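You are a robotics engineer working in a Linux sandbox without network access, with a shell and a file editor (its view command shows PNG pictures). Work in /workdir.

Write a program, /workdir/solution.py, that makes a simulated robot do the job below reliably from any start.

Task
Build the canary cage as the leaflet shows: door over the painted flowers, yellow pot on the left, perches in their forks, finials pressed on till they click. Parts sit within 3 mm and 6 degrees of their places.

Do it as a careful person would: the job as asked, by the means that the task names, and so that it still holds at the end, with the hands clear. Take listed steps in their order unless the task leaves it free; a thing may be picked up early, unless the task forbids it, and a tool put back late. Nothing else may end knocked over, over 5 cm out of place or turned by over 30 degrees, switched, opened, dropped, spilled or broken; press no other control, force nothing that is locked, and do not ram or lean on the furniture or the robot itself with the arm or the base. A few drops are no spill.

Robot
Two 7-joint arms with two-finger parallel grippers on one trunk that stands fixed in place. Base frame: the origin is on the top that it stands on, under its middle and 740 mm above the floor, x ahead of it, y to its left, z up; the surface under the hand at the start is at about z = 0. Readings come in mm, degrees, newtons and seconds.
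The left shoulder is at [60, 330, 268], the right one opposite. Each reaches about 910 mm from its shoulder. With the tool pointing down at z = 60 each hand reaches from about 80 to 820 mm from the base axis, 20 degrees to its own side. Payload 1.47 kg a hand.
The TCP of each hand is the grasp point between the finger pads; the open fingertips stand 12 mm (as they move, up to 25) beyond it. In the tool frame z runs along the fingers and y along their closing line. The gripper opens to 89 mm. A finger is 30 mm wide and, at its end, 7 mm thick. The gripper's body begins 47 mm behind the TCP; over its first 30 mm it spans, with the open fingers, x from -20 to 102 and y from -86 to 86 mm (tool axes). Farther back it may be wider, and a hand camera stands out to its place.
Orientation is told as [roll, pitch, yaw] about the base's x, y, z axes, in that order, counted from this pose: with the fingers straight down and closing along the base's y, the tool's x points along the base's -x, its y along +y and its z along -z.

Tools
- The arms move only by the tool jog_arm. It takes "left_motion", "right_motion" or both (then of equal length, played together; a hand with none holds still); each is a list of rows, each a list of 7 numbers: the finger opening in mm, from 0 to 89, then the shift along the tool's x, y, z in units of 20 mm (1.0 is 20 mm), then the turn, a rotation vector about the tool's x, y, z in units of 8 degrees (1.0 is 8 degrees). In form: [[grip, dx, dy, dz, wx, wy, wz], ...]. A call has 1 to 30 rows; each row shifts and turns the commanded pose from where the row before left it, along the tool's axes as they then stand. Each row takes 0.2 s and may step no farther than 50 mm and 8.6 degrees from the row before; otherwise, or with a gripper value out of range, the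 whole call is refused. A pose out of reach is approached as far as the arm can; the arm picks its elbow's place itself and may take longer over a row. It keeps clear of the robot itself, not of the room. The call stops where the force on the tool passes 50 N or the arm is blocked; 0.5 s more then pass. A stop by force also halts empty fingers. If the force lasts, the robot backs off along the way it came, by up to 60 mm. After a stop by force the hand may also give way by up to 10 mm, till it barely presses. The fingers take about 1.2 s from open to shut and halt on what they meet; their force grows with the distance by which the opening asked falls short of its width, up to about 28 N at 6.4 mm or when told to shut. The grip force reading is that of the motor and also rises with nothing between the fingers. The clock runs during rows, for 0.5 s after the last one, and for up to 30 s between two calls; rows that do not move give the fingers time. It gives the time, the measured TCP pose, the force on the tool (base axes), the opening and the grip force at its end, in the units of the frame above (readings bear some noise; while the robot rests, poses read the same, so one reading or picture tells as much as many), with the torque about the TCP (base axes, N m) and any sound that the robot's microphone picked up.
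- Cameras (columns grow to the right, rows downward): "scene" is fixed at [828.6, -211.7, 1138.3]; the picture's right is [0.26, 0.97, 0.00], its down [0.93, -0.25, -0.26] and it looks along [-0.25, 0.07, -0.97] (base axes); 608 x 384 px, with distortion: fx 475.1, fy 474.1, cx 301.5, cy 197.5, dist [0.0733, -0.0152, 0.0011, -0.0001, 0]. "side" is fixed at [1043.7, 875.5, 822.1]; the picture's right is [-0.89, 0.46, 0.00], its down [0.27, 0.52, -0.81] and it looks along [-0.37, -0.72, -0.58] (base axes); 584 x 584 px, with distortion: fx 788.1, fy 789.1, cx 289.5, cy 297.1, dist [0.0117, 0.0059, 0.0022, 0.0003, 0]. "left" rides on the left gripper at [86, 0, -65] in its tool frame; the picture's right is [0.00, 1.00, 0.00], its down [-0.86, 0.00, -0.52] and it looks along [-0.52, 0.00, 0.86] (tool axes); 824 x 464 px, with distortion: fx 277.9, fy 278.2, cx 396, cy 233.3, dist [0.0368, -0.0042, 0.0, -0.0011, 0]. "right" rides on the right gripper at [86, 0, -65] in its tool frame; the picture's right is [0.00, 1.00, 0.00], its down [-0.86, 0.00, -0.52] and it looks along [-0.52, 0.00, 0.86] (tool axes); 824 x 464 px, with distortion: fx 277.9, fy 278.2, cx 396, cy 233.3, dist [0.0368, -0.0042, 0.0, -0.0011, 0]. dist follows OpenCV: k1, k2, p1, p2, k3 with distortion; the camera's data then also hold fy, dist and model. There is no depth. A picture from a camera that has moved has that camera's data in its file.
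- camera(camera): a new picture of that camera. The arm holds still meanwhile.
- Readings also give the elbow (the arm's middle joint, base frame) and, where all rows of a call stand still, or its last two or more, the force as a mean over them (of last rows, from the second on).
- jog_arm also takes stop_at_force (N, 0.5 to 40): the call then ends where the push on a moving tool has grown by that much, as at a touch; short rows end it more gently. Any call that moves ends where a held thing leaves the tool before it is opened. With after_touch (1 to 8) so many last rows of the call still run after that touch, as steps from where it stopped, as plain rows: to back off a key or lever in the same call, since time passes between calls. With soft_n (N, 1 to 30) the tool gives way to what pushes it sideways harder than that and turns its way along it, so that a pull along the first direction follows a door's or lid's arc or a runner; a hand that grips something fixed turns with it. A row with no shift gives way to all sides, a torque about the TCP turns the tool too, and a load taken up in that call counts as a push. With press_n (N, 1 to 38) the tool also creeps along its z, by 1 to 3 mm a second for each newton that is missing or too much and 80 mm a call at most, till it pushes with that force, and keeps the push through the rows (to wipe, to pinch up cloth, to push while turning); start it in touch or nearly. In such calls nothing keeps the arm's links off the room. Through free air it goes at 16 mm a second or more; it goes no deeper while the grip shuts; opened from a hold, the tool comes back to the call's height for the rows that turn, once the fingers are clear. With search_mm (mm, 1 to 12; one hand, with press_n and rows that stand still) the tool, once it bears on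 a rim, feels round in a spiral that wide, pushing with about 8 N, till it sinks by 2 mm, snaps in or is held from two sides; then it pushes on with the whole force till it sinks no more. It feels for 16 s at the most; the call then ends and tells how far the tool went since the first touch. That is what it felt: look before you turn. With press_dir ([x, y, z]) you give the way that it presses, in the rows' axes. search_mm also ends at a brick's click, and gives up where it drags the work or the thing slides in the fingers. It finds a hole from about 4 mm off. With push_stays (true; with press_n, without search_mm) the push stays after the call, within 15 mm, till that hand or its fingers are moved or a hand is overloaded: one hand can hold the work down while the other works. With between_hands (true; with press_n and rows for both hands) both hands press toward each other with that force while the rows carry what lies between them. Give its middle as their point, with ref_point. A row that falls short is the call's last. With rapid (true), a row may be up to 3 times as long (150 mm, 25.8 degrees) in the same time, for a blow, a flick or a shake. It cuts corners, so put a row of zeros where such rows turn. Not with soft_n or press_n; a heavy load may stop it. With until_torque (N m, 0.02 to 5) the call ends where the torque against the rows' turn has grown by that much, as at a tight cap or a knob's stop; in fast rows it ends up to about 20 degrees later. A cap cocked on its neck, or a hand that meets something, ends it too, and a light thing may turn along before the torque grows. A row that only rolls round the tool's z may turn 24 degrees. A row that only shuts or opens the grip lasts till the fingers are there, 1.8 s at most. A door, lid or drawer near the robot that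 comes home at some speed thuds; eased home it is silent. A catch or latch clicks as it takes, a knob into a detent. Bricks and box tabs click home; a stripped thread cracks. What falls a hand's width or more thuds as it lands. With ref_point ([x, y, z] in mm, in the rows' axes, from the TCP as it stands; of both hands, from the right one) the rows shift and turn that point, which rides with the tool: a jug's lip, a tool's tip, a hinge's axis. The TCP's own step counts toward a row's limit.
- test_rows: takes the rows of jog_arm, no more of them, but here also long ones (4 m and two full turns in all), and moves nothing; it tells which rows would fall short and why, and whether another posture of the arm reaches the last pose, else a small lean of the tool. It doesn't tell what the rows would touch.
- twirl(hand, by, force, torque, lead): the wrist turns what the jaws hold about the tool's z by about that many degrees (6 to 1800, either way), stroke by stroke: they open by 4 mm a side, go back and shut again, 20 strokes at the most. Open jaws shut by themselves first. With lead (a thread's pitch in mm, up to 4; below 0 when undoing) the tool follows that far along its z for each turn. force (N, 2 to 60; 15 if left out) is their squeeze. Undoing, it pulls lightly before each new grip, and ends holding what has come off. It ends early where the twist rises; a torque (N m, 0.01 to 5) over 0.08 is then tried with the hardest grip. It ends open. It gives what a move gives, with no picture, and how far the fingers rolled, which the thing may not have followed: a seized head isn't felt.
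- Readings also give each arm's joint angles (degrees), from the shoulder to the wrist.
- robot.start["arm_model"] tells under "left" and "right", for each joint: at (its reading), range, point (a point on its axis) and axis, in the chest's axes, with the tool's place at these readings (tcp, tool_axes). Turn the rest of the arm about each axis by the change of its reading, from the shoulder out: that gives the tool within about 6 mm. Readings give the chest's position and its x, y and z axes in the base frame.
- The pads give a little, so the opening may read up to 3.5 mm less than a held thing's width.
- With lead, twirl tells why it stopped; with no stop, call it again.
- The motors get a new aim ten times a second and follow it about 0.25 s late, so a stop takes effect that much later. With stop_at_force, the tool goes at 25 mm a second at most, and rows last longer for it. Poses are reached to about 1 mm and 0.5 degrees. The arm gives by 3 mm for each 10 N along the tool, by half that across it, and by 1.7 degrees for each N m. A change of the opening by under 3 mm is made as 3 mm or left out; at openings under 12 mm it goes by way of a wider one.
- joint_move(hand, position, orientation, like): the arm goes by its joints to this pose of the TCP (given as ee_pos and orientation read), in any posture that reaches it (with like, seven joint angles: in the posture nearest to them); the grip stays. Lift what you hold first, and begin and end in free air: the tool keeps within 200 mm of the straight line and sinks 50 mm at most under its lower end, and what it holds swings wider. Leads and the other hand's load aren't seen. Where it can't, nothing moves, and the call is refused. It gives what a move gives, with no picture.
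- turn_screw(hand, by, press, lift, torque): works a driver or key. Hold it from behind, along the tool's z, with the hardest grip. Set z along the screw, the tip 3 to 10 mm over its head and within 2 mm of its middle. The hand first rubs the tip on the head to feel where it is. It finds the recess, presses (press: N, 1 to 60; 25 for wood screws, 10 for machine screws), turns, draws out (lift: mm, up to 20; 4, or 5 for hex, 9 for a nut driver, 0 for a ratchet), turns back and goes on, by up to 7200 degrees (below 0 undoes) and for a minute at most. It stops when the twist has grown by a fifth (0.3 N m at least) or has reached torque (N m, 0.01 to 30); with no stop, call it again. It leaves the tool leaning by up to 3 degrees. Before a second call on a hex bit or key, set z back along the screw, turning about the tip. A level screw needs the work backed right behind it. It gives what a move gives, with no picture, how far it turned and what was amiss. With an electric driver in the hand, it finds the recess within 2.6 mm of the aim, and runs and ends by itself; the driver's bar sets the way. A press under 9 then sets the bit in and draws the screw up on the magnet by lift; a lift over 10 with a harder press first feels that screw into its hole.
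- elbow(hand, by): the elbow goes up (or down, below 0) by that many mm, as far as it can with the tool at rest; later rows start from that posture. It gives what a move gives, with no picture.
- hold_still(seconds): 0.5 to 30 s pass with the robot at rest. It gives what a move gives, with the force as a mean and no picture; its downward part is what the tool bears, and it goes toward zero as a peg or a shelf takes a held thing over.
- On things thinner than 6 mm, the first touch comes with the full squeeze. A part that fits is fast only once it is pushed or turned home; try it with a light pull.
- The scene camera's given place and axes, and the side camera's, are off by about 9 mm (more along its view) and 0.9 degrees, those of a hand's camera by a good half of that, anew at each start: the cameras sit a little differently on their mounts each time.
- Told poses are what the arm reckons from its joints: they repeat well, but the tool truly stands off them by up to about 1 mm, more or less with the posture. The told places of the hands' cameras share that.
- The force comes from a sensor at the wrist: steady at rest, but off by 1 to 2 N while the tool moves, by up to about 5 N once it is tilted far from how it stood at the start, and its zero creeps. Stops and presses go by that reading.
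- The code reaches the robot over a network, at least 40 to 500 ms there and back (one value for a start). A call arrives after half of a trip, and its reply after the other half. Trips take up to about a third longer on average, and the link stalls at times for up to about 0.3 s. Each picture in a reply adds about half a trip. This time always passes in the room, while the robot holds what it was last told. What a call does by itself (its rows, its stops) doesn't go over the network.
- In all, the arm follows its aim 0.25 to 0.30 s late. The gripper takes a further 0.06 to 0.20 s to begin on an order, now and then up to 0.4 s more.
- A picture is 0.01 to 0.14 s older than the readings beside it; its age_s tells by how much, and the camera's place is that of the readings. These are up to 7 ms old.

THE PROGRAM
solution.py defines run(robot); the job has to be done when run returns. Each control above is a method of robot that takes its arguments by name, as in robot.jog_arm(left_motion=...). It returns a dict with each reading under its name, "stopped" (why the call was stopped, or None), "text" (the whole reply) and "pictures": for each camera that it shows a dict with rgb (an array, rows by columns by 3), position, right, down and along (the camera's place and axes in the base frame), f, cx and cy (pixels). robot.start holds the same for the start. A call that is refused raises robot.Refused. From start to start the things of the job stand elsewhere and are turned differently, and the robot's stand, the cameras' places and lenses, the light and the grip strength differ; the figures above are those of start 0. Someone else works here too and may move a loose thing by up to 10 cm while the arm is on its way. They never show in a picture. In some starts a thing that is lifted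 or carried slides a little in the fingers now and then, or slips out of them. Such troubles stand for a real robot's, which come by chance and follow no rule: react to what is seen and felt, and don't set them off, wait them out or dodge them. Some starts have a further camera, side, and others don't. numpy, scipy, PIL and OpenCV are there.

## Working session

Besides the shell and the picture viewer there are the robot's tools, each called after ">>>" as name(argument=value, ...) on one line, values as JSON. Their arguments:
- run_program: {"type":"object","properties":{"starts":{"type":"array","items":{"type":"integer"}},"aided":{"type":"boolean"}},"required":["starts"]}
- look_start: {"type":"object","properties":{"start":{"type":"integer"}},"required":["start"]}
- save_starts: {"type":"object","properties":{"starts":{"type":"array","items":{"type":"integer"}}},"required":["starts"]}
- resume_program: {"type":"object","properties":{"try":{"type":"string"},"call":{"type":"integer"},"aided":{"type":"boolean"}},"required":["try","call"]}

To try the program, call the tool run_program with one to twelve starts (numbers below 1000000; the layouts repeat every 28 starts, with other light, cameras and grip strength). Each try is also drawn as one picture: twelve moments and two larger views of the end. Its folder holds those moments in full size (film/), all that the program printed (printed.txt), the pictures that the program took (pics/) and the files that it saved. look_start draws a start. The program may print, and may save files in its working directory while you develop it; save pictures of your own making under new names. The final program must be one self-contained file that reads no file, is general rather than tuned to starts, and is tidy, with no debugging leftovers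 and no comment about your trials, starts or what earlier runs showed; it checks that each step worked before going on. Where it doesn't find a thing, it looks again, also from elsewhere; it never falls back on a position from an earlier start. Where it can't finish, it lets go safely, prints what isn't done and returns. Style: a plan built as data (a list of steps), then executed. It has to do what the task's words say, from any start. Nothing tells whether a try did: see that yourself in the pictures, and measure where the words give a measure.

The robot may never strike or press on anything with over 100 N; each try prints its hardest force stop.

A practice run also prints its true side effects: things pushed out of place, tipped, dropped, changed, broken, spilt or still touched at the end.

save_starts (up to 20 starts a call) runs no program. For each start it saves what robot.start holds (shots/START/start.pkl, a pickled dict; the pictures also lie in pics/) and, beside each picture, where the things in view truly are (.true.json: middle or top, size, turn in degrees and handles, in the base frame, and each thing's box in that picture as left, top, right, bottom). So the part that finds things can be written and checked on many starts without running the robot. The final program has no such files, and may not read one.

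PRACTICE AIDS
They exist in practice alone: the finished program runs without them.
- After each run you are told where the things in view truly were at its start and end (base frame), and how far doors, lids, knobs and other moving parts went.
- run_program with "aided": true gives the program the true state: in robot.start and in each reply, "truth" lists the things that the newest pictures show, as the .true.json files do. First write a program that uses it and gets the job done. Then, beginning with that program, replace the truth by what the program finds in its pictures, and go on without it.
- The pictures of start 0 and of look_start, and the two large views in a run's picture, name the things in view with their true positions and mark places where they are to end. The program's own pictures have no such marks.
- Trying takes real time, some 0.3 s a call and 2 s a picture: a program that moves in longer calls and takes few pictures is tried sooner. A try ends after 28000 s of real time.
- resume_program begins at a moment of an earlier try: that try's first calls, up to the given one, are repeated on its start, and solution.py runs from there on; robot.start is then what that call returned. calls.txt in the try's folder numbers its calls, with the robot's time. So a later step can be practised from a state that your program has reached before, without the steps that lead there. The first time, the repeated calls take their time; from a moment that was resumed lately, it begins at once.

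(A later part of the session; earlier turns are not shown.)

```bash
cd /workdir; cat src/a_models.py
```

```text
"""Builds the canary cage with two arms.

The parts are found by matching their known shapes and colours to camera pictures.  The job is
a list of steps (see make_plan); each step is planned against what was seen, measured again just
before the fingers close and just before the part goes in, and checked afterwards.
Lengths are in mm, angles in degrees, and a pose is a 4 x 4 matrix in the robot's base frame.
"""
import copy
import itertools
import re
from contextlib import contextmanager, suppress
from dataclasses import dataclass, field
from functools import cache, cached_property, reduce

import cv2
import numpy as np
from scipy.ndimage import gaussian_filter
from scipy.optimize import least_squares
from scipy.spatial.transform import Rotation


class Trouble(Exception):
    """Something did not go as meant; the text says what."""


class NoWay(Trouble):
    """An arm can't get to a pose; it has not moved."""


class Lost(Trouble):
    """A thing is nowhere to be seen."""


class Slipped(Trouble):
    """The part has left the fingers."""


# ------------------------------------------------------------------------------------ geometry

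X, Y, Z = 0, 1, 2
inv = np.linalg.inv


def shift(x=0.0, y=0.0, z=0.0):
    """Translation; arrays of numbers give an array of poses."""
    offset = np.stack(np.broadcast_arrays(x, y, z), -1)
    pose = np.broadcast_to(np.eye(4), offset.shape[:-1] + (4, 4)).copy()
    pose[..., :3, 3] = offset
    return pose


def turn(axis, degrees):
    """Rotation about a coordinate axis; an array of angles gives an array of poses."""
    angle = np.radians(degrees)
    pose = np.broadcast_to(np.eye(4), np.shape(angle) + (4, 4)).copy()
    i, j = (axis + 1) % 3, (axis + 2) % 3
    pose[..., i, i] = pose[..., j, j] = np.cos(angle)
    pose[..., j, i] = np.sin(angle)
    pose[..., i, j] = -np.sin(angle)
    return pose


def flat(x, y, z=0.0, yaw=0.0):
    return shift(x, y, z) @ turn(Z, yaw)


def levelled(pose):
    """The pose on the table that is nearest to this one."""
    return flat(*pose[:2, 3], 0, np.degrees(np.arctan2(pose[Y, X], pose[X, X])))


def nudge(six):
    """The pose of a translation and a rotation vector."""
    pose = shift(*six[:3])
    pose[:3, :3] = Rotation.from_rotvec(six[3:6], degrees=True).as_matrix()
    return pose


def as_six(pose):
    return np.r_[pose[:3, 3], Rotation.from_matrix(pose[:3, :3]).as_rotvec(degrees=True)]


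def apply(pose, points):
    return points @ np.swapaxes(pose[..., :3, :3], -1, -2) + pose[..., None, :3, 3]


def norm(vectors):
    return np.linalg.norm(vectors, axis=-1)


def unit(vectors):
    return vectors / np.maximum(norm(vectors), 1e-9)[..., None]


def angle_between(a, b):
    return np.degrees(np.arccos(np.clip(np.sum(unit(a) * unit(b), -1), -1, 1)))


def grid(*values):
    return np.array(list(itertools.product(*values)), float)


@dataclass
class Solid:
    """A box, or a cylinder along its z."""
    pose: np.ndarray
    half: np.ndarray
    round: bool = False

    def moved(self, pose):
        return Solid(pose @ self.pose, self.half, self.round)

    def skin(self):
        x, y, z = self.half
        ring = circle(x, 0, count=12)[:, :3] if self.round else np.vstack(
            [corners(2 * x, 2 * y, 0), rectangle(2 * x, 2 * y, 0, spacing=12)[:, :3]])
        return apply(self.pose @ shift(z=np.linspace(-z, z, 2 + int(z / 6))), ring).reshape(-1, 3)


def box(length, width, low, high, x=0.0, y=0.0):
    return Solid(shift(x, y, (low + high) / 2), np.array([length, width, high - low]) / 2)


def cylinder(radius, low, high, x=0.0, y=0.0):
    return Solid(shift(x, y, (low + high) / 2), np.array([radius, radius, (high - low) / 2]), True)


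def slices(profile, step):
    """Cylinders that make up a surface turned about z."""
    radii, heights = np.array(profile).T
    cuts = np.linspace(heights[0], heights[-1], 2 + int(np.ptp(heights) / step))
    return [cylinder(np.interp((a + b) / 2, heights, radii), a - 0.4, b + 0.4)
            for a, b in zip(cuts, cuts[1:])]


def distance_to(solids, points):
    """Signed distance from each point to the nearest solid."""
    points = np.asarray(points, np.float32)
    nearest = np.full(points.shape[:-1], 1e4, np.float32)
    for solid in solids:
        pose = solid.pose.astype(np.float32)
        x, y, z = np.moveaxis(np.abs((points - pose[:3, 3]) @ pose[:3, :3]), -1, 0)
        a, b, c = solid.half.astype(np.float32)
        x, y = (np.hypot(x, y) - a, x - 1e4) if solid.round else (x - a, y - b)
        z = z - c
        outside = np.sqrt(np.maximum(x, 0) ** 2 + np.maximum(y, 0) ** 2 + np.maximum(z, 0) ** 2)
        nearest = np.minimum(nearest, outside + np.minimum(np.maximum(np.maximum(x, y), z), 0))
    return nearest


def hidden_by(solids, points, eye, grow=-0.55):
    """Which of the points a solid hides from the eye."""
    hidden = np.zeros(len(points), bool)
    for solid in solids:
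        start = (points - solid.pose[:3, 3]) @ solid.pose[:3, :3]
        way = (eye - points) @ solid.pose[:3, :3] + 1e-9
        half = solid.half + grow
        a, b = (-half - start) / way, (half - start) / way
        enter, leave = np.minimum(a, b).max(1), np.maximum(a, b).min(1)
        if solid.round:
            size = np.sum(way[:, :2] ** 2, 1)
            middle = -np.sum(start[:, :2] * way[:, :2], 1) / size
            spread = middle ** 2 - (np.sum(start[:, :2] ** 2, 1) - half[0] ** 2) / size
            spread = np.sqrt(np.maximum(spread, 0))
            enter, leave = np.maximum(enter, middle - spread), np.minimum(leave, middle + spread)
        hidden |= np.maximum(enter, 0) < np.minimum(leave, 1)
    return hidden


# ------------------------------------------------------------------------------------- gripper

DOWN = np.diag([-1.0, 1.0, -1.0, 1.0])      # the tool at roll, pitch and yaw 0
EYE = shift(86, 0, -65) @ turn(Y, -31.15) @ turn(Z, 90)      # a hand's camera in the tool frame


def fingertip(opening):
    """How far the fingertips stand beyond the TCP."""
    return np.sqrt(55 ** 2 - (opening / 2 - 9) ** 2) - 30.04


def gripper_spheres(opening):
    """Rows of x, y, z and radius that cover the hand; the radii include a safety margin."""
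    tip, y = fingertip(opening), opening / 2
    knuckle = 42 + 0.42 * opening, -46 - 0.2 * opening
    side = [(x, y + 3.5, tip - 3.5, 4.4) for x in (-12.5, -4, 4, 12.5)]
    side += [(x, y + 7, tip - z, 8.5) for x in (-9.5, 0, 9.5) for z in (15, 26, 37)]
    side += [(x, y + 9, tip - 52, 12) for x in (-7, 7)]
    side += [(0, (y + 9 + knuckle[0]) / 2, (tip - 50 + knuckle[1]) / 2, 14), (0, *knuckle, 17)]
    side += [(x, 40, -60, 18) for x in (-9, 25)] + [(8, 24, z, 35) for z in (-77, -110, -145)]
    middle = [(85, 0, -77, 29), (55, 0, -105, 18), (-42, 0, -97, 29), (-42, 0, -124, 29),
              (0, 0, -180, 52), (0, 0, -225, 55), (0, 0, -270, 55)]
    return np.vstack([side, np.array(side) * (1, -1, 1, 1), middle])


def finger_solids(opening):
    """What the hand's own camera sees of the fingers."""
    tip, solids = fingertip(opening), []
    for sign in (-1, 1):
        solids += [box(34, 9, tip - 45, tip + 1, y=sign * (opening / 2 + 3.5)),
                   box(34, 16, tip - 60, tip - 8, y=sign * (opening / 2 + 7)),
                   box(34, 46, tip - 90, tip - 48, y=sign * (opening / 2 + 23))]
    return solids


@dataclass
class Grasp:
    tool: np.ndarray        # the tool's pose in the part's frame
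    width: float            # of the part between the pads
    opening: float          # of the fingers on their way in and out
    cost: float = 0.0
    steady: bool = True     # good enough to fit the part into the cage with


def pinch(at, width, gap, cost=0.0, steady=True):
    """The grasp that has its fingertips at the pose `at`."""
    return Grasp(at @ shift(z=-fingertip(width)), width, width + 2 * gap, cost, steady)


def from_above(x, y, z, yaw, tilt=0.0):
    """Fingers down, the camera toward `yaw`; a tilt above 0 swings the camera upward."""
    return flat(x, y, z, yaw + 180) @ DOWN @ turn(Y, tilt)


# --------------------------------------------------------------------------------- part models

SOCKETS = ((-105, -70), (105, -70), (105, 70), (-105, 70))
MAT_TOP, TRAY_FLOOR, BASE_TOP, POST_TOP, ROOF_TOP = 14.0, 27.5, 34.0, 175.0, 182.0
HALF_TURN = turn(Z, np.array([0, 180]))
ANY_TURN = turn(Z, np.arange(0, 360, 15))


def line(a, b, spacing=8.0):
    """Points along an edge, each followed by the edge's direction."""
    a, b = np.array(a, float), np.array(b, float)
    count = max(3, int(norm(b - a) / spacing))
    along = (np.arange(count)[:, None] + 1) / (count + 1)
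    return np.c_[a + (b - a) * along, np.tile(unit(b - a), (count, 1))]


def loop(corners, spacing=8.0):
    return np.vstack([line(a, b, spacing) for a, b in zip(corners, np.roll(corners, -1, 0))])


def corners(length, width, z, x=0.0, y=0.0):
    return np.array([(x + a * length / 2, y + b * width / 2, z)
                     for a, b in ((-1, -1), (1, -1), (1, 1), (-1, 1))])


def rectangle(length, width, z, x=0.0, y=0.0, spacing=8.0):
    return loop(corners(length, width, z, x, y), spacing)


def uprights(length, width, low, high, x=0.0, y=0.0, spacing=8.0):
    return np.vstack([line(p, p + (0, 0, high - low), spacing)
                      for p in corners(length, width, low, x, y)])


def circle(radius, z, x=0.0, y=0.0, count=24):
    a = np.arange(count) * 2 * np.pi / count
    return np.c_[x + radius * np.cos(a), y + radius * np.sin(a), z + 0 * a,
                 -np.sin(a), np.cos(a), 0 * a]


def marks(colour, weight, *groups):
    """Points that show a colour, or (with a weight below 0) that lie just beside it."""
    return colour, weight, np.vstack([points[:, :3] for points in groups])


@dataclass
class Model:
    """Shape and looks of one kind of thing.  Its origin is the middle of its underside."""
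    colours: tuple
    solids: list
    edges: list                                         # sharp edges, as from line()
    marks: list = field(default_factory=list)           # for finding it from afar
    profile: tuple = ()                                 # (r, z) points of a surface turned about z
    opaque: list = None                                 # where that differs from the solids
    plinth: int = 0                                     # so many of the solids are a mere mat
    rests: list = field(default_factory=lambda: [np.eye(4)])    # ways to lie on a level top
    grounds: tuple = (0.0, MAT_TOP)                     # heights of the tops it may lie on
    symmetry: np.ndarray = field(default_factory=lambda: np.eye(4)[None])
    flips: tuple = ()                                   # poses that look much the same, but are not
    grasps: list = field(default_factory=list)
    round: bool = False
    sheet: bool = False                                 # the hand that holds it sees only its edge
    tint: float = 0.8                                   # how much its colour counts at its edges
    faint: float = 0.0                                  # share of its edges that shade may hide
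    sure: float = 0.68                                  # score from which it counts as recognised
    lift: float = 30.0                                  # rise that frees it from where it is kept
    play: tuple = (2, 0.5, 2, 0.7, 2, 0.7)              # how it may shift and turn in the fingers

    @cached_property
    def spheres(self):
        """Rows of x, y, z and radius that stand for the thing while it is carried."""
        rows = []
        for solid in self.solids:
            radius = solid.half.min()
            reach = solid.half - radius
            centres = grid(*[np.linspace(-r, r, 1 + int(np.ceil(r / 11))) for r in reach])
            grown = radius * (1.1 if solid.round else 1.3)
            rows.append(np.c_[apply(solid.pose, centres), np.full(len(centres), grown)])
        return np.vstack(rows)

    @cached_property
    def skin(self):
        """Points all over its surface."""
        return np.vstack([solid.skin() for solid in self.solids])

    @cached_property
    def middle(self):
        return (self.spheres[:, :3].min(0) + self.spheres[:, :3].max(0)) / 2

    @cached_property
    def size(self):
        return 2 * (norm(self.spheres[:, :3] - self.middle) + self.spheres[:, 3]).max()


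def base_model():
    return Model(
        ('green',), [box(250, 180, 0, 34)],
        [rectangle(250, 180, 34), rectangle(172, 102, 34), rectangle(250, 180, 0, spacing=20)]
        + [rectangle(21, 21, 34, x, y, spacing=4) for x, y in SOCKETS],
        [marks('green', 1, rectangle(230, 160, 34, spacing=20), rectangle(190, 120, 34, spacing=20)),
         marks('green', -0.7, rectangle(280, 210, 25, spacing=25)),
         marks('red', -0.7, grid((-60, 0, 60), (-35, 0, 35), [34]))],
        grounds=(0.0,), symmetry=HALF_TURN, lift=0.0,
        grasps=[pinch(from_above(x, y, 27, yaw + side), 39, 8)
                for x, y, yaw in ((0, 70.5, 0), (0, -70.5, 0), (105.5, 0, 90), (-105.5, 0, 90))
                for side in (0, 180)])


def tray_model():
    walls = [box(170, 1.5, 0, 18, y=s * 49.25) for s in (-1, 1)]
    walls += [box(1.5, 100, 0, 18, x=s * 84.25) for s in (-1, 1)]
    floor = np.vstack([grid(np.linspace(-72, 72, 9), (-36, -28, 28, 36), [6]),
                       grid((-55, -20, 0, 20, 55), (-8, 8), [6])])
    beside = rectangle(196, 126, 10, spacing=16)
    return Model(
        ('sand', 'grey'),
        walls + [box(170, 100, 0, 3.5)] + [cylinder(21.5, 3.5, 12.3, x) for x in (-55, 55)],
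        [rectangle(170, 100, 18), rectangle(167, 97, 3.5)]
        + [circle(r, 12.3, x) for x in (-55, 55) for r in (19, 21.5)],
        [marks('sand', 1, floor), marks('sand', -0.8, beside),
         marks('mat', 0.2, beside), marks('mat', -0.5, floor)],
        symmetry=HALF_TURN, lift=40.0, play=(2, 0.7, 2, 3, 2, 0.7),
        grasps=[pinch(from_above(x, -48.7, 5.5, yaw), 3, 6.5, abs(x) / 20)
                for yaw in (0, 180) for x in (0, -20, 20)])


def roof_model():
    return Model(
        ('green', 'red'),
        [box(244, 174, 0, 7), box(180, 130, 7, 20), box(150, 108, 20, 35), box(110, 70, 35, 49),
         cylinder(13, 49, 74), box(28, 5, 74, 101)],
        [rectangle(244, 174, 7), rectangle(180, 130, 7, spacing=10)]
        + [circle(4, 7, x, y, 10) for x, y in SOCKETS],
        [marks('red', 0.5, grid(np.linspace(-75, 75, 6), (-50, -25, 25, 50), [20])),
         marks('green', 0.5, rectangle(220, 156, 7, spacing=22)),
         marks('green', -0.4, rectangle(270, 200, 7, spacing=25))],
        opaque=[box(244, 174, 0, 7), box(150, 106, 7, 20), box(110, 72, 20, 35),
                box(80, 44, 35, 49), cylinder(13, 49, 74)],
        symmetry=HALF_TURN, lift=50.0, play=(2, 0.7, 2, 2, 3, 2),
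        grasps=[pinch(from_above(0, 0, 57 + abs(tilt) / 6, yaw, tilt), 26, 9, abs(yaw) / 40)
                for yaw in (0, -25, 25) for tilt in (0, -15, 15)])


def about(height, turns):
    """Turns about a point on the z axis."""
    return shift(z=height) @ turns @ shift(z=-height)


def post_model():
    """The grooves are in the +x and +y faces."""
    groove = [line((5.4, -3.7, 165), (5.4, 3.7, 165))]
    groove += [line((5.4, y, 165), (10, y, 165)) for y in (-3.7, 3.7)]
    groove += [line((10, y, 28), (10, y, 165), 14) for y in (-3.7, 3.7)]
    rolls = turn(Z, np.arange(0, 360, 90))
    grasps = [pinch(from_above(0, 0, 152, yaw, tilt) @ shift(z=10), 20, 7, (tilt / 30) ** 2)
              for yaw, tilt in grid(range(0, 360, 90), range(-30, 31, 15))]
    grasps += [pinch(from_above(0, 0, z, yaw, tilt) @ shift(z=depth), 20, 6, 1 + abs(z - 70) / 60 - depth / 8, False)
               for yaw, z, (tilt, depth) in itertools.product(
                   range(0, 360, 90), (25, 55, 85, 115, 145), ((90, 7), (-90, 7), (65, 1), (-65, 1), (115, 1), (-115, 1)))]
    return Model(
        ('wood',), [box(20, 20, 0, 165), cylinder(3, 165, 184)],
        [rectangle(20, 20, 165, spacing=2.5), rectangle(20, 20, 2, spacing=2.5),
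         uprights(20, 20, 2, 165)] + groove + [edge[:, [1, 0, 2, 4, 3, 5]] for edge in groove],
        [marks('wood', 1, grid([0], [0], np.linspace(8, 158, 16))),
         marks('wood', -0.7, grid((-19, 19), (-19, 19), np.linspace(8, 158, 6)),
               grid([0], [0], (-10, -18)))],
        profile=((3, 166), (3, 180)), rests=[np.eye(4), shift(z=10) @ turn(Y, 90)],
        flips=(*rolls[1:], *about(82.5, turn(X, 180) @ rolls)),
        tint=0.3, sure=0.45, lift=36.0, play=(1.5, 0.4, 1.5, 0.5, 1, 0.7), grasps=grasps)


def panel_grasps(end, forks):
    """Grasps on a panel; the steady ones are on its top rail and let the camera see its foot."""
    grasps = []
    for yaw, x, depth, tilt in grid((0, 180), (0, 28, 48, 68), (19, 32), range(-40, 41, 10)):
        at = turn(Z, yaw) @ from_above(x, 0, 134, 0, tilt) @ shift(z=depth - 6)
        grasp = pinch(at, 6, 7, (tilt / 25) ** 2 + (x / 70) ** 2 + (depth - 19) / 60)
        eye = turn(Z, yaw) @ grasp.tool @ EYE
        foot = apply(inv(eye), np.array([[end, 0, 0]]))[0]
        on_pads = x < end - 26 and depth + abs(tilt) / 2.5 < 45
        if on_pads and eye[X, 3] > end + 8 and -0.75 < foot[Y] / foot[Z] < 0.1:
            grasps.append(grasp)
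    # By the faces, at any edge.
    for side, along, yaw, tilt in grid(range(0, 360, 90), np.linspace(-1, 1, 5), (0, 180), range(-50, 51, 25)):
        half, out = (70, end) if side % 180 else (end, 70)
        at = shift(z=70) @ turn(Y, side) @ from_above(along * (half - 14), 0, out - 6, yaw, tilt)
        grasp = pinch(at @ shift(z=8), 6, 4, 1 + abs(along) / 2 + abs(tilt) / 60, False)
        hand = gripper_spheres(grasp.opening)
        if np.all(distance_to([box(2 * end, 6, 0, 140)], apply(grasp.tool, hand[:, :3])) > hand[:, 3]):
            grasps.append(grasp)
    # Through the bars by a stile, or by a fork, for when it lies flat.
    for x, z, face, yaw, depth in grid((6 - end, end - 6), (37, 101), (90, -90), (90, -90), (1.5, 4.5)):
        at = shift(x, 0, z) @ turn(X, face) @ from_above(0, 0, -depth, yaw)
        grasps.append(pinch(at, 12, 1.7, 4 - depth / 2, False))
    for x, yaw in grid((-44, 44), (90, -90)) if forks else ():
        grasps.append(pinch(shift(x, 0, 72) @ turn(X, -90) @ from_above(0, 0, 5.5, yaw), 21, 6, 1, False))
    return grasps


def panel_model(length, forks):
    """The forks stand out of the +y face."""
    end = length / 2
    frame = [box(12, 6, 0, 140, x=s * (end - 6)) for s in (-1, 1)]
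    frame += [box(length, 6, z, z + 12) for z in (0, 62, 128)]
    holders = [box(21, 14, 63, 81, x, 10) for x in (-44, 44) if forks]
    edges = []
    for y in (-3, 3):
        edges += [line((12 - end, y, z), (end - 12, y, z)) for z in (0, 128, 140)]
        edges += [line((x, y, 3), (x, y, 137)) for x in (-end, end)]
    edges += [line((x, -3.5, z), (x, 3.5, z), 1.2) for x in (-end, end) for z in (2, 138)]
    edges += [line((x + side, 4, z), (x + side, 17, z), 2)
              for x, side, z in grid((-44, 44), (-10.5, 10.5), (63, 81)) if forks]
    edges += [line((x, y, z + 2), (x, y, z + 48), 12) for x, y, z in grid((12 - end, end - 12), (-3, 3), (12, 76))]
    edges += [line((12 - end, y, z), (end - 12, y, z), 16 if z < 60 else 6)
              for y, z in grid((-3, 3), (12, 62, 74))]
    rails = np.vstack([grid(np.linspace(6 - end, end - 6, 9), [0], (6, 68, 134)),
                       grid((6 - end, end - 6), [0], (21, 37, 53, 85, 101, 117))])
    around = apply(shift(z=70) @ turn(X, 90), rectangle(length + 20, 160, 0, spacing=30)[:, :3])
    windows = grid(np.linspace(26 - end, end - 26, 5), [0], (26, 48, 90, 114))
    spins = turn(Y, np.array([0, 180] if forks else [0, 90, 180, 270]))
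    return Model(
        ('wood',), [box(length, 6, 0, 140)] + holders, edges,
        [marks('wood', 1, rails), marks('wood', -0.6, around, windows)]
        + [marks('green', 0.45, grid((-52, -36, 36, 52), (8, 14), (66, 78)))] * forks,
        opaque=frame + holders,
        symmetry=np.eye(4)[None] if forks else HALF_TURN,
        flips=(*about(70, spins[1:]), *about(70, spins @ turn(Z, 180))[:2 * forks]),
        sheet=True, tint=0.3, sure=0.4, play=(1, 0.4, 0.7, 0.5, 0.3, 0.5),
        grasps=panel_grasps(end, forks))


def perch_model():
    """Its z runs along the stick, from the middle."""
    rolls = turn(Z, np.arange(0, 360, 10))
    return Model(
        ('bark',), [cylinder(6, -65, 65)], [circle(6, z, count=16) for z in (-65, 65)],
        [marks('bark', 1, grid([0], [0], np.linspace(-60, 60, 14))),
         marks('bark', -0.7, grid([0], (-12, 12), np.linspace(-60, 60, 7)),
               grid([0], [0], (-78, -72, 72, 78)))],
        profile=((6, -65), (6, 65)),
        rests=[shift(z=6) @ turn(Y, -90)], round=True, tint=0.5, faint=0.14,
        play=(1.5, 0.4, 1, 0.5, 1, 0.5),
        symmetry=np.vstack([rolls, turn(X, 180) @ rolls]),
        grasps=[pinch(turn(Y, 90) @ from_above(0, 0, 0, 0, tilt) @ shift(z=depth), 12, 4,
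                      (tilt / 20) ** 2 + (8 - depth) / 5)
                for tilt in (0, -12, 12, -24, 24) for depth in (7, 4)])


def lathe_grasps(width, length, gap, heights):
    """Grasps on a round part: end to end, or across it with the fingertips at one of the heights."""
    ends = shift(z=length / 2) @ turn(X, 90)
    grasps = [pinch(ends @ from_above(0, 0, -0.28 * width, yaw), length, gap, 2.5, False) for yaw in (0, 180)]
    for tilt, height, aside in grid(range(-60, 61, 15), heights, (-9, -4, 0, 4, 9)):
        cost = (height - heights[0]) / 10 + (aside / 14) ** 2 + abs(tilt) / 80
        if tilt or not aside:
            at = from_above(0, 0, height, 0, tilt) @ shift(x=aside)
            grasps.append(pinch(at, width, gap, cost, abs(tilt) <= 45))
    for tilt, depth in grid((-120, -105, -90, -75, 75, 90, 105, 120), (0.22 * width, 0.3 * width)):
        at = from_above(0, 0, heights[1], 0, tilt) @ shift(z=depth)
        grasps.append(pinch(at, width, gap, 1.2 - depth / width, False))
    return grasps


def pot_model(colour):
    return Model(
        (colour,), [cylinder(18, 0, 30)], [circle(17, 0), circle(18, 30, count=40), circle(15, 30, count=40)],
        [marks(colour, 1, circle(16, 29, count=12), circle(13, 23, count=8), circle(13, 12, count=8)),
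         marks(colour, -0.6, circle(28, 15, count=12), grid([0], [0], (-14, 44)))],
        profile=((17.3, 1), (18, 30)), opaque=slices(((17, 0), (18, 30)), 8),
        rests=[np.eye(4), shift(z=18) @ turn(Y, -90), shift(z=30) @ turn(Y, 180)],
        flips=(about(15, turn(X, 180)),),
        round=True, tint=0.2, symmetry=ANY_TURN, lift=40.0, play=(1.2, 0.5, 1.2, 0.7, 1.2, 0.7),
        grasps=lathe_grasps(36, 30, 7, (12, 16, 20)))


def finial_model():
    profile = (8.7, 0), (8.4, 14), (6, 18.3), (7.3, 21.5), (0.6, 29)
    return Model(
        ('white',), [cylinder(9, 0, 17), cylinder(6, 17, 28)], [circle(4, 0, count=12)],
        [marks('white', 1, grid((-4, 4), (-4, 4), (3, 8, 13)), grid([0], [0], (19, 23))),
         marks('white', -0.8, circle(15, 8, count=10), circle(12, 24, count=6),
               grid([0], [0], (-8, 36)))],
        profile=profile, opaque=slices(profile, 1.5),
        rests=[np.eye(4), shift(z=9) @ turn(Y, -90)], round=True, symmetry=ANY_TURN, lift=40.0,
        flips=(about(13, turn(X, 180)),), faint=0.14, play=(0.8, 0.4, 0.8, 1, 0.8, 0.7),
        grasps=lathe_grasps(18, 29, 5, (3, 6, 9)))


def fingers_model():
    """The outlines of the wide open fingertips, in the tool frame."""
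    edges = [line((13.1, s * 47, 12), (13.1, s * 52, 12), 0.5) for s in (-1, 1)]
    edges += [line((-6, s * 44.95, 11), (11, s * 44.95, 11), 1.5) for s in (-1, 1)]
    return Model(('black',), [], edges)


FINGERS = fingers_model()
POST, PERCH, FINIAL = post_model(), perch_model(), finial_model()
LONG_PANEL, END_PANEL = panel_model(197, True), panel_model(127, False)

# The kit board: a mat with racks that keep the wooden parts.
RACKED = (
    [(f'post {i + 1}', POST, flat(25 - 55 * i, 118, MAT_TOP, 90)) for i in range(4)]
    + [('back panel', LONG_PANEL, flat(-50, -40, MAT_TOP, -90)),
       ('end panel 1', END_PANEL, flat(-148, -5, MAT_TOP, 90)),
       ('end panel 2', END_PANEL, flat(-100, -5, MAT_TOP, 90)),
       ('door panel', LONG_PANEL, flat(5, -40, MAT_TOP, 90))]
    + [(f'perch {i + 1}', PERCH, flat(55 + 43 * i, -70, 28, 90) @ turn(Y, -90)) for i in range(2)])


def board_model():
    racks = [(201, 36, 34, -57.5, 118), (23, 138, 28, -148, -5), (23, 138, 28, -100, -5),
             (23, 208, 28, -50, -40), (23, 208, 28, 5, -40)]
    cradles = [box(21, 8, MAT_TOP, 28, x, -70 + y) for x in (55, 98) for y in (-45, 45)]
    bare = np.vstack([grid((120, 140, 160), np.linspace(-140, 140, 8), [MAT_TOP]),
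                      grid((-160, -120, -80), (-140, -100), [MAT_TOP])])
    return Model(
        ('mat', 'wood'),
        [box(340, 300, 0, MAT_TOP)] + [box(a, b, MAT_TOP, z, x, y) for a, b, z, x, y in racks]
        + cradles,
        [rectangle(340, 300, MAT_TOP)] + [rectangle(*rack, spacing=12) for rack in racks],
        [marks('mat', 0.6, bare), marks('mat', -0.6, rectangle(366, 326, 7, spacing=30)),
         marks('wood', 0.4, *[rectangle(a - 8, b - 8, z, x, y, 40) for a, b, z, x, y in racks])],
        tint=0.5, plinth=1, grounds=(0.0,))


def mat_model():
    """The mat on which roof, tray and finials are laid out."""
    top = grid(np.linspace(-160, 160, 12), np.linspace(-130, 130, 10), [12])
    return Model(
        ('mat',), [box(340, 280, 0, MAT_TOP)], [rectangle(340, 280, MAT_TOP)],
        [marks('mat', 2.5, top), marks('table', -0.6, top, rectangle(325, 265, 12, spacing=12)),
         marks('mat', -1, rectangle(366, 306, 7, spacing=20))],
        grounds=(0.0,), symmetry=HALF_TURN)


def leaflet_model():
    """A sloping sheet on a flat foot; it may also have tipped over backward."""
    slope = shift(z=3.5) @ turn(X, 61.2)
    columns, rows = np.array([-153, -51, 51, 153]), np.array([45, 132, 218])
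    margins = np.vstack([grid(np.r_[columns - 46, 204], range(12, 290, 30), [0]),
                         grid(columns, (6, 96, 185, 292), [0])])
    return Model(
        ('paper',), [box(430, 309, -12, 4, y=151.5).moved(slope), box(430, 200, -4, 6, y=96)],
        [loop(apply(slope, corners(421, 303, 0, y=151.5)), 12), rectangle(421, 189, 3, y=94.5, spacing=12)],
        [marks('paper', 0.6, apply(slope, margins)),
         marks('paper', -0.3, apply(slope, grid(columns, rows, [0]))),
         marks('paper', -0.6, apply(slope, rectangle(456, 335, 0, y=151.5, spacing=30)[:, :3])),
         marks('red', 0.2, apply(slope, grid((128, 140, 166, 178), (30, 45, 60), [0])))],
        opaque=[box(421, 303, -2, 0, y=151.5).moved(slope), box(421, 189, 0, 3, y=94.5)],
        rests=[np.eye(4), shift(z=203) @ turn(X, -103)], grounds=(0.0,), tint=0.3)


class Part:
    """One thing in the room.  It rides on its holder: another part, an arm or nothing."""

    def __init__(self, name, model):
        self.name, self.model = name, model
        self.holder = self.local = None
        self.trace = None       # once it is lost: the pose that it last had

    @property
    def known(self):
        return self.local is not None

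    @property
    def pose(self):
        return self.local if self.holder is None else self.holder.pose @ self.local

    @pose.setter
    def pose(self, pose):
        self.local = pose if self.holder is None else inv(self.holder.pose) @ pose

    def put(self, pose, holder=None):
        self.holder = holder
        self.pose = pose

    def lose(self):
        if self.known:
            self.trace = self.pose
        self.holder = self.local = None

    @property
    def middle(self):
        return apply(self.pose, self.model.middle[None])[0]

    @property
    def bottom(self):
        return apply(self.pose, self.model.skin)[:, Z].min()

    def solids(self, opaque=False):
        pose = self.pose
        return [s.moved(pose) for s in (opaque and self.model.opaque or self.model.solids)]
```

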